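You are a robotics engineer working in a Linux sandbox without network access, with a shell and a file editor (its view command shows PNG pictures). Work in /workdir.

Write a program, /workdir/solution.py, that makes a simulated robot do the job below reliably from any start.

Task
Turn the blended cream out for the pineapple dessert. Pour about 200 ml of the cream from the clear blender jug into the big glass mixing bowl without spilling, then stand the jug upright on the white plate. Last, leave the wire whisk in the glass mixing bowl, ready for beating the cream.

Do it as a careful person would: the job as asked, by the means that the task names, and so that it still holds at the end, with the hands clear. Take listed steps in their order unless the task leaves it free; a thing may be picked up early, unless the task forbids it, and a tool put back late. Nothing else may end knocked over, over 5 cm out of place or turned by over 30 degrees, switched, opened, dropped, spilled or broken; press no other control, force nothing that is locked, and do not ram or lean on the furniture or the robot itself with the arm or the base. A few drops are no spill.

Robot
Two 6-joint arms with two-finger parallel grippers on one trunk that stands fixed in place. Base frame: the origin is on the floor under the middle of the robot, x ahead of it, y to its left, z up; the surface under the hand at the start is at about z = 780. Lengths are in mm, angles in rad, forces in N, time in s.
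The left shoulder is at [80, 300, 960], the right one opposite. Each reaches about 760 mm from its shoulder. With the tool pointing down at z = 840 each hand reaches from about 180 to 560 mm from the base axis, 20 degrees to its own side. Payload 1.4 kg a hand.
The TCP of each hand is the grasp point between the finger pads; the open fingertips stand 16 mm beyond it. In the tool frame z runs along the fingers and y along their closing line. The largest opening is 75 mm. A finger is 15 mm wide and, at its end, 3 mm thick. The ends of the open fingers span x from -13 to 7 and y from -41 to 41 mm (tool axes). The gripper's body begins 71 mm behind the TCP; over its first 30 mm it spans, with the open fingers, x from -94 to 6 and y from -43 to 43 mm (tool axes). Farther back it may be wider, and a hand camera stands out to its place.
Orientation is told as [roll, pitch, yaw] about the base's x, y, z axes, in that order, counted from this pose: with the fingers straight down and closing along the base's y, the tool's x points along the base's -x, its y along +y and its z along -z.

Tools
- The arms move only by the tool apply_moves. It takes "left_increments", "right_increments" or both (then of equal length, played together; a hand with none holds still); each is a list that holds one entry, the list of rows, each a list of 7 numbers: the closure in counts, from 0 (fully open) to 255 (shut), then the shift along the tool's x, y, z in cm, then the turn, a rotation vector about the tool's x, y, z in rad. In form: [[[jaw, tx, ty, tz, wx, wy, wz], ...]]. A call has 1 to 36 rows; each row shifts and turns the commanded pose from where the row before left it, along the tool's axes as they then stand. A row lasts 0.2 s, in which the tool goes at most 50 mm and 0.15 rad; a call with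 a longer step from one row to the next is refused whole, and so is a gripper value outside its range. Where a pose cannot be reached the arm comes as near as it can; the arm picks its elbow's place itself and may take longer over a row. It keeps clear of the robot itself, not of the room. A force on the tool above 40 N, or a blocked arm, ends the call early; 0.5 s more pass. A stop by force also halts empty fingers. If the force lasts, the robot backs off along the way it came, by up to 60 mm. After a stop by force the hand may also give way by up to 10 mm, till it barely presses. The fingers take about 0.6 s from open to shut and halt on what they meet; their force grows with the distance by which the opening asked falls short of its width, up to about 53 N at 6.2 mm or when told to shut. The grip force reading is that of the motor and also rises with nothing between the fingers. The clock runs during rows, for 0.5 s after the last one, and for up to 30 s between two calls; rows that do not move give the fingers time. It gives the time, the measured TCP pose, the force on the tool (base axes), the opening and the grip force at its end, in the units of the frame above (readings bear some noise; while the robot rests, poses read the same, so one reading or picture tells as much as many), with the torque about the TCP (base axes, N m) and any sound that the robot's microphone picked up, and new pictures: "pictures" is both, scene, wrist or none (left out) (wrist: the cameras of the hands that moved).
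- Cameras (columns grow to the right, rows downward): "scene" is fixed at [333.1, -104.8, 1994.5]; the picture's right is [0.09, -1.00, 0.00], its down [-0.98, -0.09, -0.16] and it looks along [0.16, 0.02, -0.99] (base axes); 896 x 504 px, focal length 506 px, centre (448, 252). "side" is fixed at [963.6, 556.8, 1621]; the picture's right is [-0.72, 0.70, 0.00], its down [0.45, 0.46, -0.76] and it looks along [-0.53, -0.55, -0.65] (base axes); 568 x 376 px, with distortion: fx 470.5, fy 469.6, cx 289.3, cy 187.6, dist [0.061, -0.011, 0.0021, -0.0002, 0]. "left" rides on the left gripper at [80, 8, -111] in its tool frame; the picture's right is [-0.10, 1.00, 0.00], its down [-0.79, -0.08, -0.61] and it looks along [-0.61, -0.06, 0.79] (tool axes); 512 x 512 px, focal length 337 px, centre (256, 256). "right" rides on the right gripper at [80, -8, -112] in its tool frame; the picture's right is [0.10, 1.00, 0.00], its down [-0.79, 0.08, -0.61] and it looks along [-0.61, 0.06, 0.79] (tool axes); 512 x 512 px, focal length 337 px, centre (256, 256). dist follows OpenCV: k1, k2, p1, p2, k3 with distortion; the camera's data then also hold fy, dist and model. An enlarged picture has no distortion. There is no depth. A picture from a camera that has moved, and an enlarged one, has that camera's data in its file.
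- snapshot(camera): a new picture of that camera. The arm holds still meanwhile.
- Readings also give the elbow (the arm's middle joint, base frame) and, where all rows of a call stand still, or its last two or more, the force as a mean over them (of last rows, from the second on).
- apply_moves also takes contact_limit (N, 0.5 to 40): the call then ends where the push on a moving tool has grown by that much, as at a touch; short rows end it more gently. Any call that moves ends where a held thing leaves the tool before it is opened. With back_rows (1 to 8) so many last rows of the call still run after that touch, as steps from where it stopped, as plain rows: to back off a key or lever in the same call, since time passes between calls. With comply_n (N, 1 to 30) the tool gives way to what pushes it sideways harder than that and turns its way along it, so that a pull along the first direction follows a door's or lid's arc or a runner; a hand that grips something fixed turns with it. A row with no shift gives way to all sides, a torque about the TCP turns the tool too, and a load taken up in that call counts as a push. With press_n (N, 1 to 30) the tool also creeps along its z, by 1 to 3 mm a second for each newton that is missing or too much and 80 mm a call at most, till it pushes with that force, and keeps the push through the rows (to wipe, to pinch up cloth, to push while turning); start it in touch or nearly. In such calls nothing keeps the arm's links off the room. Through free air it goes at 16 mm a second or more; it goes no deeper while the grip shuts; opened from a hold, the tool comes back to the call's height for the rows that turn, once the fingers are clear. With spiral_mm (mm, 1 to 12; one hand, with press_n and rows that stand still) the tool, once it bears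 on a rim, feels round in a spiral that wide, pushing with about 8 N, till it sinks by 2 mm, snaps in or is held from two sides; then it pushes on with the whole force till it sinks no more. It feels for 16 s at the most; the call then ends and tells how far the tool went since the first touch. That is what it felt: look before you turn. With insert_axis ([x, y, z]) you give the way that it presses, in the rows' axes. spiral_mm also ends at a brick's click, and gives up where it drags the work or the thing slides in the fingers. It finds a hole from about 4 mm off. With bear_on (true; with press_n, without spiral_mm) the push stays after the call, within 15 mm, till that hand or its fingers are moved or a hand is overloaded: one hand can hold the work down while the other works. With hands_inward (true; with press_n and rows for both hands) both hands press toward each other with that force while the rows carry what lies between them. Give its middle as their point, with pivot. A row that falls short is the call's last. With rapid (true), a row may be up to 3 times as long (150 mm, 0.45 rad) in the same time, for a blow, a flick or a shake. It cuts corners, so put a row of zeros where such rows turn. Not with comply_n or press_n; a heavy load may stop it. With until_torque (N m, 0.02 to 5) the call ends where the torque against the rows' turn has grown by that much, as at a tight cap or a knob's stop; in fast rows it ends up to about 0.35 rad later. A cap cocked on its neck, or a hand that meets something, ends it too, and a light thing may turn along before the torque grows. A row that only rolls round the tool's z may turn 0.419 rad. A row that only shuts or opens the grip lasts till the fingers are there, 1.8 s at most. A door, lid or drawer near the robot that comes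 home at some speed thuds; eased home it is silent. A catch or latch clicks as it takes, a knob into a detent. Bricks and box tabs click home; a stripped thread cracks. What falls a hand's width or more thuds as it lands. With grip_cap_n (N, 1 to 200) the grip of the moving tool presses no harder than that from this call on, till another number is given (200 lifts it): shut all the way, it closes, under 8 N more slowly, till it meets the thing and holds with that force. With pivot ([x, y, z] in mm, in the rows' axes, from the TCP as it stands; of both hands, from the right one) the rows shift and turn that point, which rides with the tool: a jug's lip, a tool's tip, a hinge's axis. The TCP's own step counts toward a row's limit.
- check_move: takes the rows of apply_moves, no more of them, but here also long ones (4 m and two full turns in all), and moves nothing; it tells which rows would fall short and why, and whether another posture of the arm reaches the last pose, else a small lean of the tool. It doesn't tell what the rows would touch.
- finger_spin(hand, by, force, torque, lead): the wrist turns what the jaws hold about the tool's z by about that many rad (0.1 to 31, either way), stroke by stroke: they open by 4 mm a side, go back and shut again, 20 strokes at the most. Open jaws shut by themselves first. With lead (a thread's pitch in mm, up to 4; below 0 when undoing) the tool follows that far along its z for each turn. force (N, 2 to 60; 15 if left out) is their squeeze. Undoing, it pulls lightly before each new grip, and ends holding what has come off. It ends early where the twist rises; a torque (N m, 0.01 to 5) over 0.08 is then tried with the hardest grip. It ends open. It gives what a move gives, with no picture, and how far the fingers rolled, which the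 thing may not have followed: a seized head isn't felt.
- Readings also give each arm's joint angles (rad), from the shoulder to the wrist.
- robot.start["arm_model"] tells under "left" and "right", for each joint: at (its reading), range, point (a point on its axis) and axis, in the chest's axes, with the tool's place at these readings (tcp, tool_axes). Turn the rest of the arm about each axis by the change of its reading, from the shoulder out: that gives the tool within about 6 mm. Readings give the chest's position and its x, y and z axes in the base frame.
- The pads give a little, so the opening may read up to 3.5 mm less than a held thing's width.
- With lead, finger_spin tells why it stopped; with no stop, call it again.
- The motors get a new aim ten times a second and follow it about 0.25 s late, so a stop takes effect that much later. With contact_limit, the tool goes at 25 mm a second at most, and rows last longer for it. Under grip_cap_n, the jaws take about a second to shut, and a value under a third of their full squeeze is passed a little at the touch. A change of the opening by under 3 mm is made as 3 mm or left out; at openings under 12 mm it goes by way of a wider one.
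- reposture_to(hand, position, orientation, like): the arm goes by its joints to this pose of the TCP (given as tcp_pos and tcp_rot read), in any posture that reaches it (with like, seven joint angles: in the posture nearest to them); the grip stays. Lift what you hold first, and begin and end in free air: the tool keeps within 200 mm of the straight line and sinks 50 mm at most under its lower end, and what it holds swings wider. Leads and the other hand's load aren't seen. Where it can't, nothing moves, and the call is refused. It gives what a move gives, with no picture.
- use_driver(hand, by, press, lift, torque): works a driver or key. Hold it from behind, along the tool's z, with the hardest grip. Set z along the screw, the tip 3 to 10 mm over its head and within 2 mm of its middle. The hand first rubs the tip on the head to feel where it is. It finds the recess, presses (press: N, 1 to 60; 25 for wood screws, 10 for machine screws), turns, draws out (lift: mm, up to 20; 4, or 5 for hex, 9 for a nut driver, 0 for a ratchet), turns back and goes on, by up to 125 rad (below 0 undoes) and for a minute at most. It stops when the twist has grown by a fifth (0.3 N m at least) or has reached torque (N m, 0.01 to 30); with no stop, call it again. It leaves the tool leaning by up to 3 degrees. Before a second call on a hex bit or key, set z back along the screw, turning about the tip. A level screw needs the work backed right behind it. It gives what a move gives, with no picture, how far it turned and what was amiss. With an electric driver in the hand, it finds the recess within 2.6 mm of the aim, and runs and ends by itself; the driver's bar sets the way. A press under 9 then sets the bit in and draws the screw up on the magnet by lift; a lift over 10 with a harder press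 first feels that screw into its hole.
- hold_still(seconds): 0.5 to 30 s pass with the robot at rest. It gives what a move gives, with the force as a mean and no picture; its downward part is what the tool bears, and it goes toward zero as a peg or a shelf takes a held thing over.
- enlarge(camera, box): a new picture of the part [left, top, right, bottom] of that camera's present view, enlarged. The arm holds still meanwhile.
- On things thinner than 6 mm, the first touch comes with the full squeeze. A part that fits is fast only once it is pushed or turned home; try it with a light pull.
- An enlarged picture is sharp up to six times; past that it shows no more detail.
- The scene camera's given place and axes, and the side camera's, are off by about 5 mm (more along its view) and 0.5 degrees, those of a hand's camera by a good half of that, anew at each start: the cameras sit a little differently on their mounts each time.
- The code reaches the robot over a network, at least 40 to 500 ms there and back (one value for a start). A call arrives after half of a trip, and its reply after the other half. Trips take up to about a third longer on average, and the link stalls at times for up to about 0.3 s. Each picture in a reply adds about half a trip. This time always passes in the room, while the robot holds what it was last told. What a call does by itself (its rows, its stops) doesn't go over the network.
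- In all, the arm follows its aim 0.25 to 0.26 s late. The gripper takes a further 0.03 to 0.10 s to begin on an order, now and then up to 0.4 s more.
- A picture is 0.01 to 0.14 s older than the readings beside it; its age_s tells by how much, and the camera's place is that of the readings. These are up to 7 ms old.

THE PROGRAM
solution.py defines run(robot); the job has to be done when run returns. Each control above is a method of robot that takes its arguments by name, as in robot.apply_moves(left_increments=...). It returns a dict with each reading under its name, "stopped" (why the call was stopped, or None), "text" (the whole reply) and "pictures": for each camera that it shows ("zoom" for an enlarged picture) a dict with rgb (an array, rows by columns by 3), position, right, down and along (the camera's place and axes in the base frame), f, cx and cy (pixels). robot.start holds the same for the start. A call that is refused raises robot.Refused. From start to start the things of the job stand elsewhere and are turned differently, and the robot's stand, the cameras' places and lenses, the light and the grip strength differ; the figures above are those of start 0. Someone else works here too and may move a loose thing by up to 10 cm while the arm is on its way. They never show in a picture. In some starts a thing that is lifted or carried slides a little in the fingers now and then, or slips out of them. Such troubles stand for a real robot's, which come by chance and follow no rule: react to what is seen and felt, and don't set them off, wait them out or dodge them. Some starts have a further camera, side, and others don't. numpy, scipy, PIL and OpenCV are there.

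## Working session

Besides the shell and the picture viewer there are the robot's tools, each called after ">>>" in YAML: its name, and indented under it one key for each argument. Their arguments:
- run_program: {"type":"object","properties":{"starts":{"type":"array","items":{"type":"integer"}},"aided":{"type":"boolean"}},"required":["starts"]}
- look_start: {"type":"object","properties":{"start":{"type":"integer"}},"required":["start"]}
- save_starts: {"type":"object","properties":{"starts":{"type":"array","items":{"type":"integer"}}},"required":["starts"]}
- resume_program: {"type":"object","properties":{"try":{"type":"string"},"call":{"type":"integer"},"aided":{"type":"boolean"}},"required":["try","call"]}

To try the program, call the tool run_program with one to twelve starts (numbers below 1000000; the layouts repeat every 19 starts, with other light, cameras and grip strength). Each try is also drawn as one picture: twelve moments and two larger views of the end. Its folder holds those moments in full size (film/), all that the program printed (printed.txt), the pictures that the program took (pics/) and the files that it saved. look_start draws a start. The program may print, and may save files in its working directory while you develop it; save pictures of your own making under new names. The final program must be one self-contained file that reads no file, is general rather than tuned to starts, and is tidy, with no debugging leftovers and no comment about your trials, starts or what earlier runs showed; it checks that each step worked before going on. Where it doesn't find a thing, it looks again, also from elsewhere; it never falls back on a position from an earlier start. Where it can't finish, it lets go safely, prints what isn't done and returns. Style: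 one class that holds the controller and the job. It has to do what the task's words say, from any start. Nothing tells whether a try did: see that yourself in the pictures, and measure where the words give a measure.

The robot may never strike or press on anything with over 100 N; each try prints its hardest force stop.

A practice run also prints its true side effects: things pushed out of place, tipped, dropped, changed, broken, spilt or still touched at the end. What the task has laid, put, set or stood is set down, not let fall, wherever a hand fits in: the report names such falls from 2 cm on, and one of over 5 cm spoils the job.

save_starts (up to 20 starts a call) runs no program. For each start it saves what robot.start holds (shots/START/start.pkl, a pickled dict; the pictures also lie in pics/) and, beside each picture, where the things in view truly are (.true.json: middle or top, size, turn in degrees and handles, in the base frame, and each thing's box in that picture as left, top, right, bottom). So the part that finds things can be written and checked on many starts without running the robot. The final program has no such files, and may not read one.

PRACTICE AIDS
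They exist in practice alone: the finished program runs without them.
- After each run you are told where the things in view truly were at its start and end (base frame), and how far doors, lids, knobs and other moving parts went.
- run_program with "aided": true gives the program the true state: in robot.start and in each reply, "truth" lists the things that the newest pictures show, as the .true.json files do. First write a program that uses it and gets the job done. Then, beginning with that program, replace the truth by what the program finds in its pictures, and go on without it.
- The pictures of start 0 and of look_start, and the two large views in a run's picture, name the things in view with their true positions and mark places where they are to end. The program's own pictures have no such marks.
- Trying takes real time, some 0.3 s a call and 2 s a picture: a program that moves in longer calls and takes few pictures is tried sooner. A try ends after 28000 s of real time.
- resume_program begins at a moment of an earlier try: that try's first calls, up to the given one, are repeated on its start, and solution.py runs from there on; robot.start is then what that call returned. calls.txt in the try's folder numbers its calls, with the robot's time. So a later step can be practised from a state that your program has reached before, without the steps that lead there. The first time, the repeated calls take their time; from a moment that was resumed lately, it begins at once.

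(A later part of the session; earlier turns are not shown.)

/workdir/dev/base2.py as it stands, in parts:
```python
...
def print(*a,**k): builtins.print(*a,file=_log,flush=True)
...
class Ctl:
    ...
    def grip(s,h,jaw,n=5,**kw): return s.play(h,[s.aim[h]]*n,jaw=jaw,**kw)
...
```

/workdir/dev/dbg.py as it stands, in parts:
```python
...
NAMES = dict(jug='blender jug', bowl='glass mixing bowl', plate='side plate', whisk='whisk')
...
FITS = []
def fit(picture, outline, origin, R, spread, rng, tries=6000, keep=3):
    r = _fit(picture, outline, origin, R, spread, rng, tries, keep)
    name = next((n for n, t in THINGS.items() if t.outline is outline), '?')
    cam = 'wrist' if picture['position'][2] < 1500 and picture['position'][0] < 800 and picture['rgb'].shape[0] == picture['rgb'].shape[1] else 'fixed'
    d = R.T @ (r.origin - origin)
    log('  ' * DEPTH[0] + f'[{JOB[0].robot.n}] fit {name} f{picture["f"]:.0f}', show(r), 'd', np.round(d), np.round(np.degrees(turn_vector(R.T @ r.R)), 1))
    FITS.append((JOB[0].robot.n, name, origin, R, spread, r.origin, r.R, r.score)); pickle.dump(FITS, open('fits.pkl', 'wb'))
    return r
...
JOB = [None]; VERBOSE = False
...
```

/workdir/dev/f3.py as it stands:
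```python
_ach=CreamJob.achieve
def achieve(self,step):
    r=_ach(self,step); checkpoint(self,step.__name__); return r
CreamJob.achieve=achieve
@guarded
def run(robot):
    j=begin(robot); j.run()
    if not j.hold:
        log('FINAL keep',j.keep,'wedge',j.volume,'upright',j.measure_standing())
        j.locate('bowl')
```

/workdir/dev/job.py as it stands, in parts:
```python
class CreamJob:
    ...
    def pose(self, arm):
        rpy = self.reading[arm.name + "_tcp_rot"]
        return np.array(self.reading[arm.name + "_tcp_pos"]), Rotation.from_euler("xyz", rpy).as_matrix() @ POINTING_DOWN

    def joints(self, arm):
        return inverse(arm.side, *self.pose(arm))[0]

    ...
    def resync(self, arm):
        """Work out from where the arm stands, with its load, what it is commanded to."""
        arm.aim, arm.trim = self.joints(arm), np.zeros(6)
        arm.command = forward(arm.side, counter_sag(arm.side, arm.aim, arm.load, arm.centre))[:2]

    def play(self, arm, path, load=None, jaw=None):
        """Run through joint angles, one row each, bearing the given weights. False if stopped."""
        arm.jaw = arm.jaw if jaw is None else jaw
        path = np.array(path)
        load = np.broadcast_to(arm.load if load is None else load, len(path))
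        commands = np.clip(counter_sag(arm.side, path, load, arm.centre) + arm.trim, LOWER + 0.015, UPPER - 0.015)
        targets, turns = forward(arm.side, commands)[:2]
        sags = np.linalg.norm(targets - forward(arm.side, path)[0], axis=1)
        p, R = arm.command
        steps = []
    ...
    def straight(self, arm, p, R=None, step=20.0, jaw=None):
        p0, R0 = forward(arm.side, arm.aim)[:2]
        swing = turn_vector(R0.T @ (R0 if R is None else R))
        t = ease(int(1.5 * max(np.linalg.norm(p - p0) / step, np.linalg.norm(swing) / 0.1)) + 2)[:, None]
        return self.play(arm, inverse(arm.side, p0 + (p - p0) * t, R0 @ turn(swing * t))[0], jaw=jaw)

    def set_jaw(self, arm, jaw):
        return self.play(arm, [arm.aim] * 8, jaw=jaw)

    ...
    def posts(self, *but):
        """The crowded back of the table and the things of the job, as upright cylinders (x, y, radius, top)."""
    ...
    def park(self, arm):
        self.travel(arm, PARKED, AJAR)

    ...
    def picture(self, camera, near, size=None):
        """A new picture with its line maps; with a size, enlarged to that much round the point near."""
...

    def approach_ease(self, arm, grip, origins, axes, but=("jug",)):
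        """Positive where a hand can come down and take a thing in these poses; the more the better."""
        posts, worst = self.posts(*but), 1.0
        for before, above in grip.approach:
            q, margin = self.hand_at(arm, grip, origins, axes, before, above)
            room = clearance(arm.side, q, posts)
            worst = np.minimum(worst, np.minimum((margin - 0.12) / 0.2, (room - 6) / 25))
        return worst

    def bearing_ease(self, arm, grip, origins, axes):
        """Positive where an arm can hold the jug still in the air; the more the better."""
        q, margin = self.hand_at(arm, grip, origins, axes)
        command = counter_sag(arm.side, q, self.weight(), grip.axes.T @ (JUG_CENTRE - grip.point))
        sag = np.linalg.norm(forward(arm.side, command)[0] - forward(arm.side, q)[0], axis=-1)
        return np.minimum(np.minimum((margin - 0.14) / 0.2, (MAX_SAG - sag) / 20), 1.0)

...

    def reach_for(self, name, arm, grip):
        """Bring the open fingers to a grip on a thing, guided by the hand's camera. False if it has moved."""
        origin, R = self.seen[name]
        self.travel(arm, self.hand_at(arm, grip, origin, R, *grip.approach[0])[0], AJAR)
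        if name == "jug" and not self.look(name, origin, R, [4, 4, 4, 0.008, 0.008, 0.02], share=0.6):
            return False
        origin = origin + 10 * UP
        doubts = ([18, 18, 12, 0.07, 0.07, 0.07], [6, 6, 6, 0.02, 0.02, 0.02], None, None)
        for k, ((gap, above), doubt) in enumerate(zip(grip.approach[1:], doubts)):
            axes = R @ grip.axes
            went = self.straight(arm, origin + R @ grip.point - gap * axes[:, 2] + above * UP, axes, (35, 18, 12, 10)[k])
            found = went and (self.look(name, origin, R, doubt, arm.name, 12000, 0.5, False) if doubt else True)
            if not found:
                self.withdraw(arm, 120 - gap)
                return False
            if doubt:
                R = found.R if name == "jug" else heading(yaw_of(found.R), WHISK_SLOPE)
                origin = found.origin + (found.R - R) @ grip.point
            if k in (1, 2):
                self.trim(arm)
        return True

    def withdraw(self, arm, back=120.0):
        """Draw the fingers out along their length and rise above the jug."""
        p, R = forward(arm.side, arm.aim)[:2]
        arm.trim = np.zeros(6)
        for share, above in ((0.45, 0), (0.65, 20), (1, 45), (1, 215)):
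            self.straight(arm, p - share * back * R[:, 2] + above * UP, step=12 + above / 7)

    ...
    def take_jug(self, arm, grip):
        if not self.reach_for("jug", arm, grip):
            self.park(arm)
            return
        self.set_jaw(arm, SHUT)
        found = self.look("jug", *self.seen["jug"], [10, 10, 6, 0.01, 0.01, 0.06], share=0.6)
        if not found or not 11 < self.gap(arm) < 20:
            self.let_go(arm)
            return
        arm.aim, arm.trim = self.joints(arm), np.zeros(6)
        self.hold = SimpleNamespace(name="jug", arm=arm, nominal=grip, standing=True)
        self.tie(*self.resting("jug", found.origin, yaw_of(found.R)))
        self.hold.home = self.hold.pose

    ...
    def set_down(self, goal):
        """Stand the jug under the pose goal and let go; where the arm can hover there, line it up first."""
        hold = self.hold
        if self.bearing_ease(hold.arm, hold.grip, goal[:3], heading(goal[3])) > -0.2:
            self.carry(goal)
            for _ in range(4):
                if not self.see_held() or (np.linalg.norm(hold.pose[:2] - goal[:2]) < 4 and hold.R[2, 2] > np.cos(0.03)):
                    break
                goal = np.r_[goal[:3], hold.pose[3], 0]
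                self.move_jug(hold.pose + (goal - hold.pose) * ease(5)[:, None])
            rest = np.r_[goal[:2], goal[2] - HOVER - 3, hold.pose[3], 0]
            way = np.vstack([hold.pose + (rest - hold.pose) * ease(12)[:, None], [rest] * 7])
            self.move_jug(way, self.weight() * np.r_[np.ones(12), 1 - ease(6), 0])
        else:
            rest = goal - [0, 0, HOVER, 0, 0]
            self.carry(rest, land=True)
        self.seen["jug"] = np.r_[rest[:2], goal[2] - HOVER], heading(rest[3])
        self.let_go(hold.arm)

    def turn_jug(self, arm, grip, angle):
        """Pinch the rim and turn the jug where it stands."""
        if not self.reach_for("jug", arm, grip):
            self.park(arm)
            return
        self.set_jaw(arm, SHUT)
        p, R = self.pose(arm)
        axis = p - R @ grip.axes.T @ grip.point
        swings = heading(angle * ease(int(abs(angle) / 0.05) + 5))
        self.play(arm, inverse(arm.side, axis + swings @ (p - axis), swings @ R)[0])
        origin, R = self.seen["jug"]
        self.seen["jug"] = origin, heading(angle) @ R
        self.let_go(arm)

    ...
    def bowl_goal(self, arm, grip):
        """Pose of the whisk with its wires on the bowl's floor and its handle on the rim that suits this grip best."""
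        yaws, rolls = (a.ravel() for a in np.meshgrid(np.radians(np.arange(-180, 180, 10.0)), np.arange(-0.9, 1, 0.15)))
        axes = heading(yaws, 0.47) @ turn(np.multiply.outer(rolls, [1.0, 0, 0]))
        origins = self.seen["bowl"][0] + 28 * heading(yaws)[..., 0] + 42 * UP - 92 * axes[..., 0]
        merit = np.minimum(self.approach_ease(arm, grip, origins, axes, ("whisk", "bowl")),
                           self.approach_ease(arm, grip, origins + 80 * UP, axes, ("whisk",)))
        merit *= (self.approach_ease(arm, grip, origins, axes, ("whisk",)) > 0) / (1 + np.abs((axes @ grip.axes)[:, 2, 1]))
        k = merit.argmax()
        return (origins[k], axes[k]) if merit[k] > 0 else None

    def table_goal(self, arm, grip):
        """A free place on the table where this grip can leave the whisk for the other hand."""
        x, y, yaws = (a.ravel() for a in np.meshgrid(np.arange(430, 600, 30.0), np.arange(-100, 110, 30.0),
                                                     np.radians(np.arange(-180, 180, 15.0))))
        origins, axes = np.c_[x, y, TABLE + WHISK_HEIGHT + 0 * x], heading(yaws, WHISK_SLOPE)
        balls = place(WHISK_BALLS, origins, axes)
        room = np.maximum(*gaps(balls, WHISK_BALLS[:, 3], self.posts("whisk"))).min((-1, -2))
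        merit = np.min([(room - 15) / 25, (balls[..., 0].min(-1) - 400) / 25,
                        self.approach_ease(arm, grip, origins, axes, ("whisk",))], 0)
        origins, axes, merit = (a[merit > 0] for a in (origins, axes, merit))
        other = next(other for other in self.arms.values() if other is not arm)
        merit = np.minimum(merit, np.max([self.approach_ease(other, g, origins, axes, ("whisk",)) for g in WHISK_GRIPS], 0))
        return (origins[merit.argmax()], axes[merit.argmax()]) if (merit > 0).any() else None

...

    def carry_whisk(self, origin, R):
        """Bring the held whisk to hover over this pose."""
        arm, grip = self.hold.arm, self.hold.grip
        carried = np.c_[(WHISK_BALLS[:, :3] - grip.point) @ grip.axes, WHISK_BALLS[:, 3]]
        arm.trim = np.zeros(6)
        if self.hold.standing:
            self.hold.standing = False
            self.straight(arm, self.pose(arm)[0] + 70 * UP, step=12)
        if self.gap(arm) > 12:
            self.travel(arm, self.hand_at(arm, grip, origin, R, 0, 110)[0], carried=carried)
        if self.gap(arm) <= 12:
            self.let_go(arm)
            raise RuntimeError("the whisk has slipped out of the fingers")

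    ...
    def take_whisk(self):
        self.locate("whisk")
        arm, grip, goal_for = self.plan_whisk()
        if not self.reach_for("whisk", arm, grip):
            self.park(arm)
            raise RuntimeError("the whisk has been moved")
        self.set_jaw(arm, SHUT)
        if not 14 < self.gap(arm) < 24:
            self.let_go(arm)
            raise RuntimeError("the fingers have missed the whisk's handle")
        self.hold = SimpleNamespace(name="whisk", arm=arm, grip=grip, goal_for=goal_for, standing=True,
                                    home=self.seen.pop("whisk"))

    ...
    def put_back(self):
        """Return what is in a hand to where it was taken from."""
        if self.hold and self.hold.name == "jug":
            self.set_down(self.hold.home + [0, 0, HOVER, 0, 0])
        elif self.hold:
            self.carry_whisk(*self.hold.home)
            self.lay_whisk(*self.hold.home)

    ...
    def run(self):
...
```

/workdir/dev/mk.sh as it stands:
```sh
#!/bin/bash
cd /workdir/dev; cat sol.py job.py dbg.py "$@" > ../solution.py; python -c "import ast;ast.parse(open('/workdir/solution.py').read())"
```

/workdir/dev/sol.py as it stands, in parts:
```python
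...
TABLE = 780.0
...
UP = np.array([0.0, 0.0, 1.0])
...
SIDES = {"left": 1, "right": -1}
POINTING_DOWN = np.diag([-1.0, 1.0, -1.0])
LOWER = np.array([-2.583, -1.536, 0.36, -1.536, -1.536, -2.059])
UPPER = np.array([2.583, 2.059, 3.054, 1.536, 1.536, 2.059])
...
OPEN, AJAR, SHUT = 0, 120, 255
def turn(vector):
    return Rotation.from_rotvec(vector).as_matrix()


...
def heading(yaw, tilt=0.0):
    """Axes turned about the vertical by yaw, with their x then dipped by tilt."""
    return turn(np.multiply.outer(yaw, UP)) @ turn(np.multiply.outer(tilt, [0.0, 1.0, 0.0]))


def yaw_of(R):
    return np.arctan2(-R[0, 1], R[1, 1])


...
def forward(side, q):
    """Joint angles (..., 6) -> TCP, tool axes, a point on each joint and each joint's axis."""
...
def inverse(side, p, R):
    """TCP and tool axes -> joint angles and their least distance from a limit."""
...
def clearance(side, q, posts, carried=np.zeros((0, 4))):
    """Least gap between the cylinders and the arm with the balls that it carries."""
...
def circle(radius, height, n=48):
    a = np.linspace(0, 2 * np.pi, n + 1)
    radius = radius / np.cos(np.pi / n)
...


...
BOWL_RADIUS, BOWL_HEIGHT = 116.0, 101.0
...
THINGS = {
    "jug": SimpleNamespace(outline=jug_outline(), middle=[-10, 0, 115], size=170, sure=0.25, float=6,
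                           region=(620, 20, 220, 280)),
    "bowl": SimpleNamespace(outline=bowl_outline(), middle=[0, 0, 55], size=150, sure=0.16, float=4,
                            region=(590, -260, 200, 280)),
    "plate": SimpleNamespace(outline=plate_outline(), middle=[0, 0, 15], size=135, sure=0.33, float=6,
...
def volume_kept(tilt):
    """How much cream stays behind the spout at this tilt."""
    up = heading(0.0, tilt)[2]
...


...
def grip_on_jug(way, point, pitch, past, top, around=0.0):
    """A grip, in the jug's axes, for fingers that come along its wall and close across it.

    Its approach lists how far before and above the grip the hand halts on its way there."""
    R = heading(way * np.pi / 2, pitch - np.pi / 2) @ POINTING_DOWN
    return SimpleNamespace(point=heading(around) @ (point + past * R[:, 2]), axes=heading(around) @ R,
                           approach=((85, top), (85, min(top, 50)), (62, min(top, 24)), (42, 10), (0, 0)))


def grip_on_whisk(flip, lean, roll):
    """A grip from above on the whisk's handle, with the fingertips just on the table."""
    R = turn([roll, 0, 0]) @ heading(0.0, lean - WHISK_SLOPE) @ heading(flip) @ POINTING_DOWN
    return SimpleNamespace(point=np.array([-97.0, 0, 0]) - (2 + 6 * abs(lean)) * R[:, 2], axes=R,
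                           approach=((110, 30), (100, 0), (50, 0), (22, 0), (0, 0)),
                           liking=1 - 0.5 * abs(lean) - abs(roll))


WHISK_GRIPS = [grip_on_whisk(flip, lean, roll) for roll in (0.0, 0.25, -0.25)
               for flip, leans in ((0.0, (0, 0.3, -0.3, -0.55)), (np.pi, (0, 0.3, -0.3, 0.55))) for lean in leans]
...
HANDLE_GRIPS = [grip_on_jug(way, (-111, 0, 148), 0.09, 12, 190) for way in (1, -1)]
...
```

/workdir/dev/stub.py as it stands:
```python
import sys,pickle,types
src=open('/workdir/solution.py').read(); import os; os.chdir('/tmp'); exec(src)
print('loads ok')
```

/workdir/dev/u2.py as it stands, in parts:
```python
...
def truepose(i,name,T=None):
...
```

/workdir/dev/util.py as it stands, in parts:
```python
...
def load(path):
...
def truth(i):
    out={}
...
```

```bash
cd /workdir/dev; cat > mock.py <<'E'
exec(open('u2.py').read()); exec(open('job.py').read())
import traceback
class Mock:
    class Refused(Exception): pass
    def __init__(s,i,shift=None):
        s.start=pickle.load(open('../shots/0/start.pkl','rb')); s.t=0; s.n=0; s.r=dict(s.start); s.notes=[]; s.world={n:truepose(i,n) for n in THINGS}; s.V=275; s.minm=9; s.maxsag=0; s.minc=(999,'')
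        for n,d in (shift or {}).items(): s.world[n]=(s.world[n][0]+d,s.world[n][1])
        s.cmd={h:(np.array(s.start[h+'_tcp_pos']),Rotation.from_euler('xyz',s.start[h+'_tcp_rot']).as_matrix()@POINTING_DOWN) for h in SIDES}
    def hold_still(s,seconds): s.t+=seconds; s.n+=1; return s.r
    def apply_moves(s,pictures=None,**kw):
        (k,rows),=kw.items(); h=k.split('_')[0]; rows=rows[0]; assert 1<=len(rows)<=36; p,R=s.cmd[h]; arm=s.job.arms[h]
        for r in rows:
            assert np.linalg.norm(r[1:4])<=5 and np.linalg.norm(r[4:])<=.15 and np.isfinite(r).all()
            p,R=p+R@np.array(r[1:4])*10,R@turn(r[4:]); m=inverse(arm.side,p,R)[1]; s.minm=min(s.minm,m)
        s.cmd[h]=p,R; s.t+=.2*len(rows)+.7; s.n+=1; s.r=dict(s.r); s.r['stopped']=None
        a,B=forward(arm.side,arm.aim)[:2]; s.r[h+'_tcp_pos']=a; s.r[h+'_tcp_rot']=Rotation.from_matrix(B@POINTING_DOWN.T).as_euler('xyz'); s.r[h+'_finger_gap']=15 if rows[-1][0]==255 else 40
        return s.r
class MJ(CreamJob):
    def look(s,name,origin,R,*a,**k): s.robot.t+=1; return SimpleNamespace(origin=origin,R=R,score=.4,picture=None)
    def search(s,name): o,R=s.robot.world[name]; return SimpleNamespace(origin=o,R=R,score=.4,picture=None)
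    def measure_cream(s,jugs,up=None): return s.robot.V
    def play(s,arm,path,load=None,jaw=None):
        path=np.array(path); held=[s.hold.name] if s.hold else []
        m=np.minimum(path-LOWER,UPPER-path).min()
        if m<.02: s.robot.notes.append(f'!limit{m:.2f}@{sys._getframe(2).f_code.co_name}')
        if sys._getframe(1).f_code.co_name=='travel':
            c=clearance(arm.side,path,s.posts(*held)).min()
            if c<s.robot.minc[0]: s.robot.minc=(round(c),sys._getframe(2).f_code.co_name)
        r=super().play(arm,path,load,jaw)
        s.robot.maxsag=max(s.robot.maxsag,np.linalg.norm(arm.command[0]-forward(arm.side,arm.aim)[0]))
        if s.hold and s.hold.name=='jug': s.robot.V=min(s.robot.V,volume_kept(s.hold.pose[4]) if s.hold.pose[4]>1 else 999)
        return r
    def take_jug(s,arm,grip): s.robot.notes.append(f'take{arm.name[0]}{"+-"[grip is HANDLE_GRIPS[1]]}'); super().take_jug(arm,grip)
    def turn_jug(s,arm,grip,a): s.robot.notes.append(f'turn{arm.name[0]}{np.degrees(a):.0f}'); super().turn_jug(arm,grip,a)
    def set_down(s,g): s.robot.notes.append('down%s(%d,%d,%d)'%('' if s.bearing_ease(s.hold.arm,s.hold.grip,g[:3],heading(g[3]))>-.2 else '!',*g[:2],np.degrees(g[3]))); super().set_down(g)
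    def lay_whisk(s,o,R):
        g=s.hold.grip; s.robot.notes.append(f'whisk{s.hold.arm.name[0]}{[k for k,x in enumerate(WHISK_GRIPS) if x is g][0]}y{np.degrees(yaw_of(R)):.0f}'); s.robot.world['whisk']=o,R; super().lay_whisk(o,R)
def go(i,shift=None):
    r=Mock(i,shift); j=MJ(r); r.job=j; t=time.time(); import io,contextlib; b=io.StringIO()
    try:
        with contextlib.redirect_stdout(b): j.run()
    except Exception: traceback.print_exc()
    out=b.getvalue().strip(); ok=out.startswith('The cream')
    return ok,f"{i} {shift or ''} {' '.join(r.notes)} V{r.V:.0f} t{r.t:.0f} n{r.n} m{r.minm:.2f} sag{r.maxsag:.0f} c{r.minc} cpu{time.time()-t:.0f} "+('' if ok else out[:70])
if __name__=='__main__':
    for i in map(int,sys.argv[1:]) if sys.argv[1:] else range(19): print(go(i)[1],flush=True)
E
python mock.py
```

```text
0  taker+ down(500,-100,-100) takel+ down(468,302,-119) whiskr5y108 !limit-0.12@withdraw !limit-0.11@park V72 t264 n78 m0.02 sag41 c(93, 'reach_for') cpu1 
1  taker+ down(494,236,20) whiskr2y77 !limit-0.28@withdraw !limit-0.28@park V72 t214 n62 m0.02 sag68 c(72, 'carry_whisk') cpu0 
2  takel- down!(650,25,80) taker- down(650,0,59) takel- down(570,210,100) !limit-0.12@carry_whisk whiskr13y-124 !limit0.01@lay_whisk !limit-0.12@withdraw !limit-0.11@park V72 t309 n92 m0.01 sag66 c(79, 'carry_whisk') cpu1 
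3  takel- down(575,50,90) taker- down(575,25,70) takel- down(533,309,105) whiskr5y112 !limit-0.12@withdraw !limit-0.11@park V72 t316 n93 m0.02 sag67 c(80, 'carry_whisk') cpu1 
4  taker- down(482,248,80) !limit-0.12@withdraw !limit-0.11@park whiskr5y124 !limit-0.12@withdraw !limit-0.11@park V72 t215 n63 m0.01 sag65 c(47, 'carry_whisk') cpu0 
5  taker+ down(550,-25,-80) takel+ down(457,320,-105) whiskr5y118 !limit-0.12@withdraw !limit-0.11@park V72 t265 n78 m0.02 sag54 c(93, 'reach_for') cpu1 
6  taker+ down(481,249,25) !limit-0.12@withdraw !limit-0.11@park whiskr5y140 !limit-0.12@withdraw !limit-0.11@park V72 t216 n63 m0.01 sag65 c(93, 'reach_for') cpu0 
7  turnl-60 !limit-0.12@withdraw !limit-0.11@park turnl-30 !limit-0.12@withdraw !limit-0.11@park taker- down(575,0,70) takel- down(629,239,119) whiskr2y97 !limit-0.17@withdraw !limit-0.17@park V72 t343 n105 m0.01 sag65 c(53, 'carry_whisk') cpu2 
8  taker+ down!(575,175,-59) takel+ down(502,357,-105) whiskr18y-90 !limit-0.14@withdraw !limit-0.13@park V72 t260 n76 m0.01 sag43 c(35, 'carry_whisk') cpu1 
9  taker- down(575,-100,59) takel- down(518,316,105) whiskl9y-120 !limit-0.31@withdraw !limit-0.31@park whiskl9y-120 !limit-0.31@withdraw !limit-0.31@park whiskl9y-120 !limit-0.31@withdraw !limit-0.31@park whiskl9y-120 !limit-0.31@withdraw !limit-0.31@park whiskl9y-120 !limit-0.31@withdraw !limit-0.31@park V72 t470 n153 m0.01 sag62 c(20, 'carry_whisk') cpu3 Stopped because the whisk has only been passed on to the other hand. N
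10  takel+ down(459,363,-105) whiskr5y128 !limit-0.12@withdraw !limit-0.11@park V72 t213 n63 m0.02 sag56 c(73, 'carry_whisk') cpu0 
11  turnl-55 !limit-0.12@withdraw !limit-0.11@park turnl-35 !limit-0.12@withdraw !limit-0.11@park taker- down(600,125,70) takel- down(494,347,105) !limit-0.12@carry_whisk !limit-0.11@carry_whisk whiskr13y123 !limit-0.12@withdraw !limit-0.11@park V72 t344 n106 m0.01 sag68 c(58, 'carry_whisk') cpu2 
12  taker+ down(600,-100,-100) takel+ down(588,282,-119) whiskr13y-114 !limit-0.12@withdraw !limit-0.11@park V72 t265 n78 m0.02 sag49 c(81, 'carry_whisk') cpu1 
13  taker- down(442,204,175) whiskr5y118 !limit-0.12@withdraw !limit-0.11@park V72 t216 n63 m0.01 sag56 c(74, 'carry_whisk') cpu0 
14  taker- down!(650,75,100) takel- down(556,293,110) whiskr18y82 !limit-0.12@withdraw !limit-0.12@park V72 t259 n76 m0.02 sag47 c(28, 'carry_whisk') cpu1 
15  taker- down(525,150,80) takel- down(461,344,105) whiskr5y108 !limit-0.12@withdraw !limit-0.11@park V72 t265 n78 m0.01 sag67 c(93, 'reach_for') cpu1 
16  takel+ down!(575,25,-70) taker+ down(575,25,-70) takel+ down(571,275,-119) whiskr13y-104 !limit-0.12@withdraw !limit-0.11@park V72 t308 n91 m0.01 sag66 c(89, 'reach_for') cpu1 
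17  takel+ down!(600,-100,-110) taker+ down(600,-100,-110) takel+ down(482,307,-119) whiskr2y87 !limit-0.23@withdraw !limit-0.23@park V72 t310 n91 m0.01 sag47 c(71, 'carry_whisk') cpu1 
18  taker+ down(550,0,-70) takel+ down(485,338,-105) whiskr5y-118 !limit-0.12@withdraw !limit-0.11@park V72 t263 n77 m0.02 sag62 c(93, 'reach_for') cpu1 
```

```bash
cd /workdir/dev; python - <<'E'
s=open('job.py').read()
a=s.index('    def withdraw'); b=s.index('    def take_jug')
s=s[:a]+'''    def withdraw(self, arm, stops):
        """Draw the fingers back along their length and up, by these amounts in turn, and park the arm."""
        p, R = forward(arm.side, arm.aim)[:2]
        arm.trim = np.zeros(6)
        for k, (back, up) in enumerate(stops):
            self.straight(arm, p - back * R[:, 2] + up * UP, step=12 + 8 * k)
        self.park(arm)

    def let_go(self, arm, grip):
        self.hold = None
        self.play(arm, [self.joints(arm)] * 2, load=0.0)
        self.set_jaw(arm, AJAR)
        if np.linalg.norm(self.pose(arm)[0] - arm.command[0]) > 20:
            self.resync(arm)
        self.withdraw(arm, grip.approach[-2::-1])

'''+s[b:]
s=s.replace('''            if not found:
                self.withdraw(arm, 120 - gap)
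                return False
''','''            if not found:
                self.withdraw(arm, np.array(grip.approach[k::-1]) - (gap, above))
                return False
''')
s=s.replace('''0.02], share=0.6):
            return False
''','''0.02], share=0.6):
            self.park(arm)
            return False
''')
s=s.replace('''        if not self.reach_for("jug", arm, grip):
            self.park(arm)
''','''        if not self.reach_for("jug", arm, grip):
''')
s=s.replace('''        if not self.reach_for("whisk", arm, grip):
            self.park(arm)
''','''        if not self.reach_for("whisk", arm, grip):
''')
s=s.replace('''< 20:
            self.let_go(arm)
            return''','''< 20:
            self.let_go(arm, grip)
            return''')
s=s.replace('''            self.let_go(arm)
            raise RuntimeError("the jug has''','''            self.let_go(arm, hold.nominal)
            raise RuntimeError("the jug has''')
s=s.replace("self.let_go(hold.arm)","self.let_go(hold.arm, hold.nominal)")
s=s.replace('''heading(angle) @ R
        self.let_go(arm)''','''heading(angle) @ R
        self.let_go(arm, grip)''')
s=s.replace("self.let_go(arm)\n            raise RuntimeError(\"the whisk has sl","self.let_go(arm, grip)\n            raise RuntimeError(\"the whisk has sl")
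s=s.replace("self.let_go(arm)\n            raise RuntimeError(\"the fingers","self.let_go(arm, grip)\n            raise RuntimeError(\"the fingers")
s=s.replace("step=5)\n        self.let_go(arm)","step=5)\n        self.let_go(arm, self.hold.grip)")
s=s.replace('''            self.straight(arm, self.pose(arm)[0] + 70 * UP, step=12)
''','''            p, axes = self.pose(arm)
            self.straight(arm, p - 35 * axes[:, 2] + 40 * UP, step=12)
''')
s=s.replace('''        merit = np.minimum(merit, np.max([self.approach_ease(other, g, origins, axes, ("whisk",)) for g in WHISK_GRIPS], 0))
''','''        handy = [self.approach_ease(other, g, origins, axes, ("whisk",)) for g in WHISK_GRIPS if self.bowl_goal(other, g)]
        merit = np.minimum(merit, np.max([0 * merit, *handy], 0))
''')
assert 'let_go(arm)' not in s
open('job.py','w').write(s)
E
python - <<'E'
exec(open('/workdir/dev/mock.py').read().replace("__name__=='__main__'","0"))
r=Mock(9); j=MJ(r); j.seen=dict(r.world); j.back=722; j.seen['jug']=j.seen['plate'][0],heading(1.8)
for k,g in enumerate(WHISK_GRIPS):
    arm=j.arms['right']
    yaws, rolls = (a.ravel() for a in np.meshgrid(np.radians(np.arange(-180, 180, 10.0)), np.arange(-0.9, 1, 0.15)))
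    axes = heading(yaws, 0.47) @ turn(np.multiply.outer(rolls, [1.0, 0, 0]))
    origins = j.seen["bowl"][0] + 28 * heading(yaws)[..., 0] + 42 * UP - 92 * axes[..., 0]
    a=j.approach_ease(arm,g,origins,axes,('whisk','bowl')); b=j.approach_ease(arm,g,origins+80*UP,axes,('whisk',)); c=j.approach_ease(arm,g,origins,axes,('whisk',))
    print(k,round(float(j.approach_ease(arm,g,*j.seen['whisk'],('whisk',))),2),a.max().round(2),np.minimum(a,b).max().round(2),np.min([a,b,c],0).max().round(2))
E
```

```text
0 -3.28 1.0 1.0 -0.09
1 -3.16 1.0 1.0 -0.79
2 -3.7 1.0 1.0 0.09
3 -4.12 1.0 1.0 0.25
4 -1.2 1.0 1.0 0.6
5 -1.2 1.0 1.0 0.61
6 -2.18 1.0 1.0 0.83
7 -1.2 1.0 1.0 -0.4
8 -3.64 1.0 1.0 0.01
9 -3.05 1.0 1.0 -0.72
10 -4.36 1.0 1.0 0.19
11 -4.99 1.0 1.0 0.31
12 -1.2 1.0 1.0 0.65
13 -1.2 1.0 1.0 0.56
14 -1.85 1.0 1.0 0.85
15 0.18 1.0 1.0 -0.4
16 -3.02 1.0 1.0 0.01
17 -3.18 1.0 1.0 -0.72
18 -3.06 1.0 1.0 0.2
19 -3.68 1.0 1.0 0.31
20 -1.68 1.0 1.0 0.58
21 -1.2 1.0 1.0 0.56
22 -2.61 1.0 1.0 0.85
23 -1.2 1.0 1.0 -0.4
```

```bash
cd /workdir/dev; python - <<'E'
import re
s=open('job.py').read()
s=s.replace('''    def approach_ease(self, arm, grip, origins, axes, but=("jug",)):
        """Positive where a hand can come down and take a thing in these poses; the more the better."""
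        posts, worst = self.posts(*but), 1.0
''','''    def approach_ease(self, arm, grip, origins, axes, posts=None):
        """Positive where a hand can come down and take a thing in these poses; the more the better."""
        posts, worst = self.posts(grip.thing) if posts is None else posts, 1.0
''')
s=s.replace(', ("whisk",))',')')
a=s.index('        merit = np.minimum(self.approach_ease(arm, grip, origins, axes, ("whisk", "bowl")),'); b=s.index('        k = merit.argmax()\n        return (origins[k]')
s=s[:a]+'''        around = self.posts("whisk", "bowl")
        rim = np.c_[self.seen["bowl"][0][:2] + circle(112, 0, 36)[1:, :2], np.tile([9, TABLE + BOWL_HEIGHT], (36, 1))]
        merit = np.minimum(self.approach_ease(arm, grip, origins, axes, around),
                           self.approach_ease(arm, grip, origins + 60 * UP, axes, around))
        origins, axes, merit = (a[merit > 0] for a in (origins, axes, merit))
        merit *= self.approach_ease(arm, grip, origins, axes, rim).clip(max=0.4) / (1 + np.abs((axes @ grip.axes)[:, 2, 1]))
        return (origins[merit.argmax()], axes[merit.argmax()]) if (merit > 0).any() else None

'''+s[s.index('    def table_goal'):]
s=s.replace('''    def reach_for(self, name, arm, grip):
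        """Bring the open fingers to a grip on a thing, guided by the hand's camera. False if it has moved."""
''','''    def reach_for(self, arm, grip):
        """Bring the open fingers to a grip on a thing, guided by the hand's camera. False if it has moved."""
        name = grip.thing
''').replace('self.reach_for("jug", ','self.reach_for(').replace('self.reach_for("whisk", ','self.reach_for(')
s=s.replace('SimpleNamespace(name="jug", arm=arm, nominal=grip,','SimpleNamespace(arm=arm, nominal=grip,').replace('SimpleNamespace(name="whisk", arm=arm, grip=grip, goal_for','SimpleNamespace(arm=arm, nominal=grip, goal_for')
s=s.replace('self.hold.name == "jug"','self.hold.nominal.thing == "jug"')
a=s.index('    def carry_whisk')
s=s[:a]+s[a:].replace('hold.grip','hold.nominal')
open('job.py','w').write(s)
s=open('sol.py').read()
s=s.replace("return SimpleNamespace(point=heading(around)",'return SimpleNamespace(thing="jug", point=heading(around)').replace("return SimpleNamespace(point=np.array([-97.0",'return SimpleNamespace(thing="whisk", point=np.array([-97.0')
open('sol.py','w').write(s)
s=open('mock.py').read()
s=s.replace("s.hold.name","s.hold.nominal.thing").replace("g=s.hold.grip;","g=s.hold.nominal;")
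open('mock.py','w').write(s)
E
python mock.py
```

```text
0  taker+ down(500,-100,-100) takel+ down(468,302,-119) whiskr5y108 V72 t260 n78 m0.09 sag41 c(73, 'park') cpu1 
1  taker+ down(494,236,20) whiskr2y82 V72 t210 n62 m0.09 sag68 c(75, 'carry_whisk') cpu0 
2  takel- down!(650,25,80) taker- down(650,0,59) takel- down(570,210,100) !limit-0.12@carry_whisk whiskr7y124 !limit0.00@lay_whisk V72 t303 n92 m0.01 sag66 c(20, 'carry_whisk') cpu1 
3  takel- down(575,50,90) taker- down(575,25,70) takel- down(533,309,105) whiskr5y102 V72 t312 n93 m0.09 sag67 c(76, 'carry_whisk') cpu1 
4  taker- down(482,248,80) whiskr5y114 V72 t211 n63 m0.02 sag65 c(57, 'carry_whisk') cpu0 
5  taker+ down(550,-25,-80) takel+ down(457,320,-105) whiskr7y114 V72 t260 n77 m0.09 sag54 c(21, 'carry_whisk') cpu1 
6  taker+ down(481,249,25) whiskr5y-140 V72 t210 n62 m0.09 sag65 c(93, 'reach_for') cpu0 
7  turnl-60 turnl-30 taker- down(575,0,70) takel- down(629,239,119) whiskr2y87 V72 t334 n105 m0.09 sag65 c(48, 'carry_whisk') cpu1 
8  taker+ down!(575,175,-59) takel+ down(502,357,-105) whiskl21y63 V72 t259 n77 m0.09 sag43 c(57, 'park') cpu1 
9  taker- down(575,-100,59) takel- down(518,316,105) whiskr15y112 V72 t261 n78 m0.09 sag60 c(33, 'carry_whisk') cpu1 
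10  takel+ down(459,363,-105) whiskr5y128 V72 t210 n63 m0.09 sag56 c(73, 'carry_whisk') cpu0 
11  turnl-55 turnl-35 taker- down(600,125,70) takel- down(494,347,105) whiskr7y-108 V72 t334 n106 m0.09 sag68 c(66, 'reach_for') cpu1 
12  taker+ down(600,-100,-100) takel+ down(588,282,-119) whiskr7y108 V72 t261 n78 m0.09 sag49 c(65, 'park') cpu1 
13  taker- down(442,204,175) whiskr5y118 V72 t212 n63 m0.09 sag56 c(74, 'carry_whisk') cpu0 
14  taker- down!(650,75,100) takel- down(556,293,110) whiskr18y-90 V72 t256 n77 m0.09 sag47 c(21, 'carry_whisk') cpu1 
15  taker- down(525,150,80) takel- down(461,344,105) whiskr7y-120 V72 t259 n77 m0.09 sag67 c(73, 'park') cpu1 
16  takel+ down!(575,25,-70) taker+ down(575,25,-70) takel+ down(571,275,-119) whiskr7y-108 V72 t302 n91 m0.09 sag66 c(68, 'park') cpu1 
17  takel+ down!(600,-100,-110) taker+ down(600,-100,-110) takel+ down(482,307,-119) whiskr2y-102 V72 t306 n92 m0.09 sag44 c(63, 'carry_whisk') cpu1 
18  taker+ down(550,0,-70) takel+ down(485,338,-105) whiskr7y-114 V72 t259 n77 m0.09 sag62 c(72, 'park') cpu1 
```

```bash
cd /workdir/dev; python - <<'E'
s=open('job.py').read()
s=s.replace('''options = [(self.approach_ease(arm, grip, *self.seen["whisk"]) * grip.liking''','''options = [(min(self.approach_ease(arm, grip, *self.seen["whisk"]), 0.5) * grip.liking''')
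open('job.py','w').write(s)
s=open('dbg.py').read()
s=s.replace("""def play(self, arm, path, load=None, jaw=None):
    ok =""","""def play(self, arm, path, load=None, jaw=None):
    ok =""")
s=s.replace("""    FITS.append((JOB[0].robot.n, name, origin, R, spread, r.origin, r.R, r.score))""","""    FITS.append((JOB[0].robot.n, name, origin, R, spread, r.origin, r.R, r.score, JOB[0].robot.truth.get(NAMES.get(name)), {k: picture[k] for k in ('f', 'cx', 'cy', 'position')}))""")
open('dbg.py','w').write(s)
E
python mock.py 5 8 15 | cut -c1-150; ./mk.sh f3.py; python stub.py
```

```text
5  taker+ down(550,-25,-80) takel+ down(457,320,-105) whiskr5y118 V72 t261 n78 m0.09 sag54 c(93, 'reach_for') cpu1 
8  taker+ down!(575,175,-59) takel+ down(502,357,-105) whiskr2y97 V72 t255 n76 m0.09 sag43 c(33, 'carry_whisk') cpu1 
15  taker- down(525,150,80) takel- down(461,344,105) whiskr5y124 V72 t260 n78 m0.09 sag67 c(93, 'reach_for') cpu1 
loads ok
```

>>> run_program:
  starts: [0,1,2,7,9,10]
  aided: true

```text
start 0: the program ran to its end; ended at 238 s after 118 calls; force stops 0; side effects: none; picture: runs/029_start0/film.png
truly, at the start (base frame, mm): blender jug middle [615.0, -49.0, 891.0], turned -38.0 degrees; glass mixing bowl middle [581.0, -351.0, 830.0], turned 175.0 degrees; side plate middle [468.0, 302.0, 790.0], turned 151.0 degrees; whisk middle [372.0, -78.0, 807.0], turned -91.0 degrees; filler cap middle [715.0, 450.0, 801.0], turned -70.0 degrees; blender lid middle [715.0, 450.0, 792.0], turned -70.0 degrees; drinking glass middle [758.0, -240.0, 826.0], turned -90.0 degrees; teaspoon middle [742.0, 174.0, 834.0], turned -75.0 degrees; small black cup middle [748.0, 145.0, 808.0], turned -90.0 degrees; blender speed dial middle [757.0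, -41.0, 857.0], turned to 0.0 degrees (shut 0.0, open 135.0); pulse button middle [763.0, -46.0, 818.0], slid to -0.0 (shut 0.0, open 3.0)
truly, at the end (base frame, mm): blender jug middle [441.0, 286.0, 897.0], turned 25.0 degrees; glass mixing bowl middle [581.0, -351.0, 830.0], turned 175.0 degrees; side plate middle [468.0, 302.0, 790.0], turned 151.0 degrees; whisk middle [606.0, -392.0, 871.0], turned 121.0 degrees
truly, parts that move: blender speed dial turns from 0 (shut) to 135 (open) degrees: 0 at the start, 0 to 0 on the way, 0 at the end; pulse button slides from 0 (shut) to 3 (open) mm: -0 at the start, -0 to -0 on the way, -0 at the end
The cream is poured, the jug stands on the plate and the whisk lies in the bowl.

start 1: the program ran to its end; ended at 269 s after 148 calls; force stops 0; side effects: none; picture: runs/029_start1/film.png
truly, at the start (base frame, mm): blender jug middle [624.0, -42.0, 891.0], turned -5.0 degrees; glass mixing bowl middle [563.0, -398.0, 830.0], turned -176.0 degrees; side plate middle [494.0, 236.0, 790.0], turned -89.0 degrees; whisk middle [446.0, -65.0, 807.0], turned 89.0 degrees; filler cap middle [765.0, 450.0, 801.0], turned -70.0 degrees; blender lid middle [765.0, 450.0, 792.0], turned -70.0 degrees; drinking glass middle [808.0, -240.0, 826.0], turned -90.0 degrees; teaspoon middle [792.0, 174.0, 834.0], turned -75.0 degrees; small black cup middle [798.0, 145.0, 808.0], turned -90.0 degrees
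truly, at the end (base frame, mm): blender jug middle [624.0, -42.0, 891.0], turned -5.0 degrees; glass mixing bowl middle [563.0, -398.0, 830.0], turned -176.0 degrees; side plate middle [494.0, 236.0, 790.0], turned -89.0 degrees; whisk middle [446.0, -65.0, 807.0], turned 89.0 degrees
Stopped because the whisk is nowhere to be seen. Not done: pouring the cream, standing the jug on the plate, leaving the whisk in the bowl, checking that the jug still stands on the plate.

start 2: the program ran to its end; ended at 388 s after 205 calls; force stops 0; side effects: none; picture: runs/029_start2/film.png
truly, at the start (base frame, mm): blender jug middle [688.0, -39.0, 891.0], turned 9.0 degrees; glass mixing bowl middle [620.0, -270.0, 830.0], turned -90.0 degrees; side plate middle [570.0, 210.0, 790.0], turned -90.0 degrees; whisk middle [460.0, -80.0, 807.0], turned -90.0 degrees; filler cap middle [765.0, 450.0, 801.0], turned -70.0 degrees; blender lid middle [765.0, 450.0, 792.0], turned -70.0 degrees; drinking glass middle [808.0, -240.0, 826.0], turned -90.0 degrees; teaspoon middle [792.0, 174.0, 834.0], turned -75.0 degrees; small black cup middle [798.0, 145.0, 808.0], turned -90.0 degrees
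truly, at the end (base frame, mm): blender jug middle [579.0, 193.0, 897.0], turned 112.0 degrees; glass mixing bowl middle [620.0, -270.0, 830.0], turned -90.0 degrees; side plate middle [570.0, 210.0, 790.0], turned -90.0 degrees; whisk middle [472.0, -80.0, 805.0], turned -90.0 degrees
truly, parts that move: blender speed dial turns from 0 (shut) to 135 (open) degrees: 0 at the start, 0 to 0 on the way, 0 at the end; jug safety pin slides from 0 (shut) to 5 (open) mm: -0 at the start, -0 to -0 on the way, -0 at the end; pulse button slides from 0 (shut) to 3 (open) mm: -0 at the start, -0 to -0 on the way, -0 at the end
Stopped because the whisk has been moved. Not done: leaving the whisk in the bowl, checking that the jug still stands on the plate.

start 7: the program ran to its end; ended at 516 s after 225 calls; force stops 0; side effects: none; picture: runs/029_start7/film.png
truly, at the start (base frame, mm): blender jug middle [649.0, 1.0, 891.0], turned -175.0 degrees; glass mixing bowl middle [629.0, -253.0, 830.0], turned 1.0 degrees; side plate middle [629.0, 239.0, 790.0], turned -169.0 degrees; whisk middle [445.0, -45.0, 807.0], turned 83.0 degrees; teaspoon middle [792.0, 224.0, 834.0], turned -75.0 degrees; small black cup middle [798.0, 195.0, 808.0], turned -90.0 degrees; filler cap middle [765.0, 500.0, 801.0], turned -70.0 degrees; blender lid middle [765.0, 500.0, 792.0], turned -70.0 degrees; drinking glass middle [808.0, -190.0, 826.0], turned -90.0 degrees
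truly, at the end (base frame, mm): blender jug middle [641.0, 222.0, 897.0], turned 118.0 degrees; glass mixing bowl middle [629.0, -253.0, 830.0], turned 1.0 degrees; side plate middle [629.0, 239.0, 790.0], turned -169.0 degrees; whisk middle [634.0, -303.0, 870.0], turned 87.0 degrees
truly, parts that move: blender speed dial turns from 0 (shut) to 135 (open) degrees: 0 at the start, 0 to 0 on the way, 0 at the end; pulse button slides from 0 (shut) to 3 (open) mm: -0 at the start, -0 to -0 on the way, -0 at the end; jug safety pin slides from 0 (shut) to 5 (open) mm: -0 at the start, -0 to -0 on the way, -0 at the end
The cream is poured, the jug stands on the plate and the whisk lies in the bowl.

start 9: the program ran to its end; ended at 326 s after 161 calls; force stops 0; side effects: none; picture: runs/029_start9/film.png
truly, at the start (base frame, mm): blender jug middle [676.0, -22.0, 891.0], turned 100.0 degrees; glass mixing bowl middle [608.0, -345.0, 830.0], turned 85.0 degrees; side plate middle [518.0, 316.0, 790.0], turned 180.0 degrees; whisk middle [483.0, 53.0, 807.0], turned -106.0 degrees; teaspoon middle [792.0, 224.0, 834.0], turned -75.0 degrees; small black cup middle [798.0, 195.0, 808.0], turned -90.0 degrees; filler cap middle [765.0, 500.0, 801.0], turned -70.0 degrees; blender lid middle [765.0, 500.0, 792.0], turned -70.0 degrees; drinking glass middle [808.0, -190.0, 826.0], turned -90.0 degrees
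truly, at the end (base frame, mm): blender jug middle [528.0, 299.0, 897.0], turned 105.0 degrees; glass mixing bowl middle [608.0, -345.0, 830.0], turned 85.0 degrees; side plate middle [518.0, 316.0, 790.0], turned 180.0 degrees; whisk middle [617.0, -395.0, 868.0], turned 93.0 degrees
truly, parts that move: blender speed dial turns from 0 (shut) to 135 (open) degrees: 0 at the start, 0 to 0 on the way, 0 at the end; pulse button slides from 0 (shut) to 3 (open) mm: -0 at the start, -0 to -0 on the way, -0 at the end; jug safety pin slides from 0 (shut) to 5 (open) mm: -0 at the start, -0 to -0 on the way, -0 at the end
The cream is poured, the jug stands on the plate and the whisk lies in the bowl.

start 10: the program ran to its end; ended at 265 s after 140 calls; force stops 0; side effects: none; picture: runs/029_start10/film.png
truly, at the start (base frame, mm): blender jug middle [609.0, 102.0, 891.0], turned -100.0 degrees; glass mixing bowl middle [570.0, -170.0, 830.0], turned -90.0 degrees; side plate middle [459.0, 363.0, 790.0], turned -168.0 degrees; whisk middle [392.0, -41.0, 807.0], turned -90.0 degrees; teaspoon middle [742.0, 274.0, 834.0], turned -75.0 degrees; small black cup middle [748.0, 245.0, 808.0], turned -90.0 degrees; drinking glass middle [758.0, -140.0, 826.0], turned -90.0 degrees; filler cap middle [715.0, 550.0, 801.0], turned -70.0 degrees; blender lid middle [715.0, 550.0, 792.0], turned -70.0 degrees; blender speed dial middle [757.0, 59.0, 857.0], turned to 0.0 degrees (shut 0.0, open 135.0); pulse button middle [763.0, 54.0, 818.0], slid to -0.0 (shut 0.0, open 3.0)
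truly, at the end (base frame, mm): blender jug middle [475.0, 382.0, 897.0], turned -105.0 degrees; glass mixing bowl middle [571.0, -169.0, 830.0], turned -92.0 degrees; side plate middle [459.0, 363.0, 790.0], turned -168.0 degrees; whisk middle [591.0, -114.0, 857.0], turned -113.0 degrees
truly, parts that move: blender speed dial turns from 0 (shut) to 135 (open) degrees: 0 at the start, 0 to 0 on the way, 0 at the end; pulse button slides from 0 (shut) to 3 (open) mm: -0 at the start, -0 to -0 on the way, -0 at the end; jug safety pin slides from 0 (shut) to 5 (open) mm: -0 at the start, -0 to -0 on the way, -0 at the end
The cream is poured, the jug stands on the plate and the whisk lies in the bowl.
```

```bash
cd /workdir; for d in runs/029_*; do echo "== $d $(stat -c %y $d/solution.py | cut -c12-19) $(stat -c %y $d/log.txt | cut -c12-19)"; grep -E "!!|~~|each|measure_cream ->|pour_to ->|FINAL|Trace|Error" $d/log.txt | cut -c1-200; done
```

```text
== runs/029_start0 01:57:00 02:13:00
      measure_cream -> 250.00
      measure_cream -> 247.00
      measure_cream -> 253.00
   each [250.0, 247.0, 253.0]
      measure_cream -> 250.00
      [28|46s] reach_for right HANDLE_GRIPS0
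        reach_for -> True
    pour_to -> 1.38
    measure_cream -> 53.00
    [79|159s] reach_for right WHISK_GRIPS5
      reach_for -> True
    measure_cream -> 25.00
    measure_cream -> 44.00
    measure_cream -> 48.00
   each [25.0, 44.0, 48.0]
    measure_cream -> 47.00
FINAL keep 47.0 wedge 53.0 upright 47.0
== runs/029_start1 01:57:47 02:09:05
      measure_cream -> 250.00
      measure_cream -> 251.00
      measure_cream -> 255.00
   each [250.0, 251.0, 255.0]
      measure_cream -> 252.00
  !! RAISED the whisk is nowhere to be seen
  !! RAISED the whisk is nowhere to be seen
  !! RAISED the whisk is nowhere to be seen
  !! RAISED the whisk is nowhere to be seen
  !! RAISED the whisk is nowhere to be seen
    measure_cream -> 252.00
    measure_cream -> 250.00
    measure_cream -> 257.00
   each [252.0, 250.0, 257.0]
    measure_cream -> 253.00
FINAL keep 49.0 wedge 252.0 upright 253.0
== runs/029_start10 01:56:59 02:14:54
      measure_cream -> 295.00
      measure_cream -> 291.00
      measure_cream -> 301.00
   each [295.0, 291.0, 301.0]
      measure_cream -> 296.00
      [28|43s] reach_for left HANDLE_GRIPS0
        reach_for -> True
    pour_to -> 1.32
    measure_cream -> 65.00
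    [83|155s] reach_for right WHISK_GRIPS5
      reach_for -> False
  !! RAISED the whisk has been moved
    [101|184s] reach_for right WHISK_GRIPS13
      reach_for -> True
    measure_cream -> 102.00
    measure_cream -> 118.00
    measure_cream -> 101.00
   each [102.0, 118.0, 101.0]
    measure_cream -> 104.00
FINAL keep 93.0 wedge 65.0 upright 104.0
== runs/029_start2 01:57:00 02:21:48
      measure_cream -> 238.00
      measure_cream -> 246.00
      measure_cream -> 250.00
   each [238.0, 246.0, 250.0]
      measure_cream -> 247.00
      [30|42s] reach_for left HANDLE_GRIPS1
        reach_for -> True
      [62|104s] reach_for right HANDLE_GRIPS1
        reach_for -> True
    pour_to -> 1.36
    measure_cream -> 63.00
    pour_to -> 1.39
    measure_cream -> 46.00
      [128|253s] reach_for left HANDLE_GRIPS1
        reach_for -> True
    [160|313s] reach_for right WHISK_GRIPS5
      reach_for -> False
  !! RAISED the whisk has been moved
    [167|329s] reach_for right WHISK_GRIPS5
      reach_for -> False
  !! RAISED the whisk has been moved
    [174|341s] reach_for right WHISK_GRIPS5
      reach_for -> False
  !! RAISED the whisk has been moved
    [181|352s] reach_for right WHISK_GRIPS5
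      reach_for -> False
  !! RAISED the whisk has been moved
    [188|364s] reach_for right WHISK_GRIPS5
      reach_for -> False
  !! RAISED the whisk has been moved
    measure_cream -> 44.00
    measure_cream -> 44.00
    measure_cream -> 45.00
   each [44.0, 44.0, 45.0]
    measure_cream -> 45.00
FINAL keep 44.0 wedge 46.0 upright 45.0
== runs/029_start7 01:56:58 02:28:36
      measure_cream -> 288.00
      measure_cream -> 296.00
      measure_cream -> 296.00
   each [288.0, 296.0, 296.0]
      measure_cream -> 293.00
      [30|55s] reach_for left RIM_GRIPS4
        reach_for -> True
      [51|102s] reach_for left RIM_GRIPS26
        reach_for -> True
      [72|148s] reach_for left RIM_GRIPS24
        reach_for -> True
      [93|193s] reach_for right HANDLE_GRIPS1
        reach_for -> True
    pour_to -> 1.31
    measure_cream -> 112.00
    pour_to -> 1.33
    measure_cream -> 92.00
      [161|366s] reach_for left HANDLE_GRIPS1
        reach_for -> True
    [187|429s] reach_for right WHISK_GRIPS2
      reach_for -> True
    measure_cream -> 75.00
    measure_cream -> 85.00
    measure_cream -> 86.00
   each [75.0, 85.0, 86.0]
    measure_cream -> 86.00
FINAL keep 90.0 wedge 92.0 upright 86.0
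== runs/029_start9 01:57:45 02:18:18
      measure_cream -> 286.00
      measure_cream -> 288.00
      measure_cream -> 287.00
   each [286.0, 288.0, 287.0]
      measure_cream -> 287.00
      [28|45s] reach_for right HANDLE_GRIPS1
        reach_for -> True
    pour_to -> 1.32
    measure_cream -> 103.00
    pour_to -> 1.33
    measure_cream -> 91.00
      [92|186s] reach_for left HANDLE_GRIPS1
        reach_for -> True
    [122|250s] reach_for right WHISK_GRIPS15
      reach_for -> True
    measure_cream -> 94.00
    measure_cream -> 92.00
    measure_cream -> 88.00
   each [94.0, 92.0, 88.0]
    measure_cream -> 91.00
FINAL keep 84.0 wedge 91.0 upright 91.0
```

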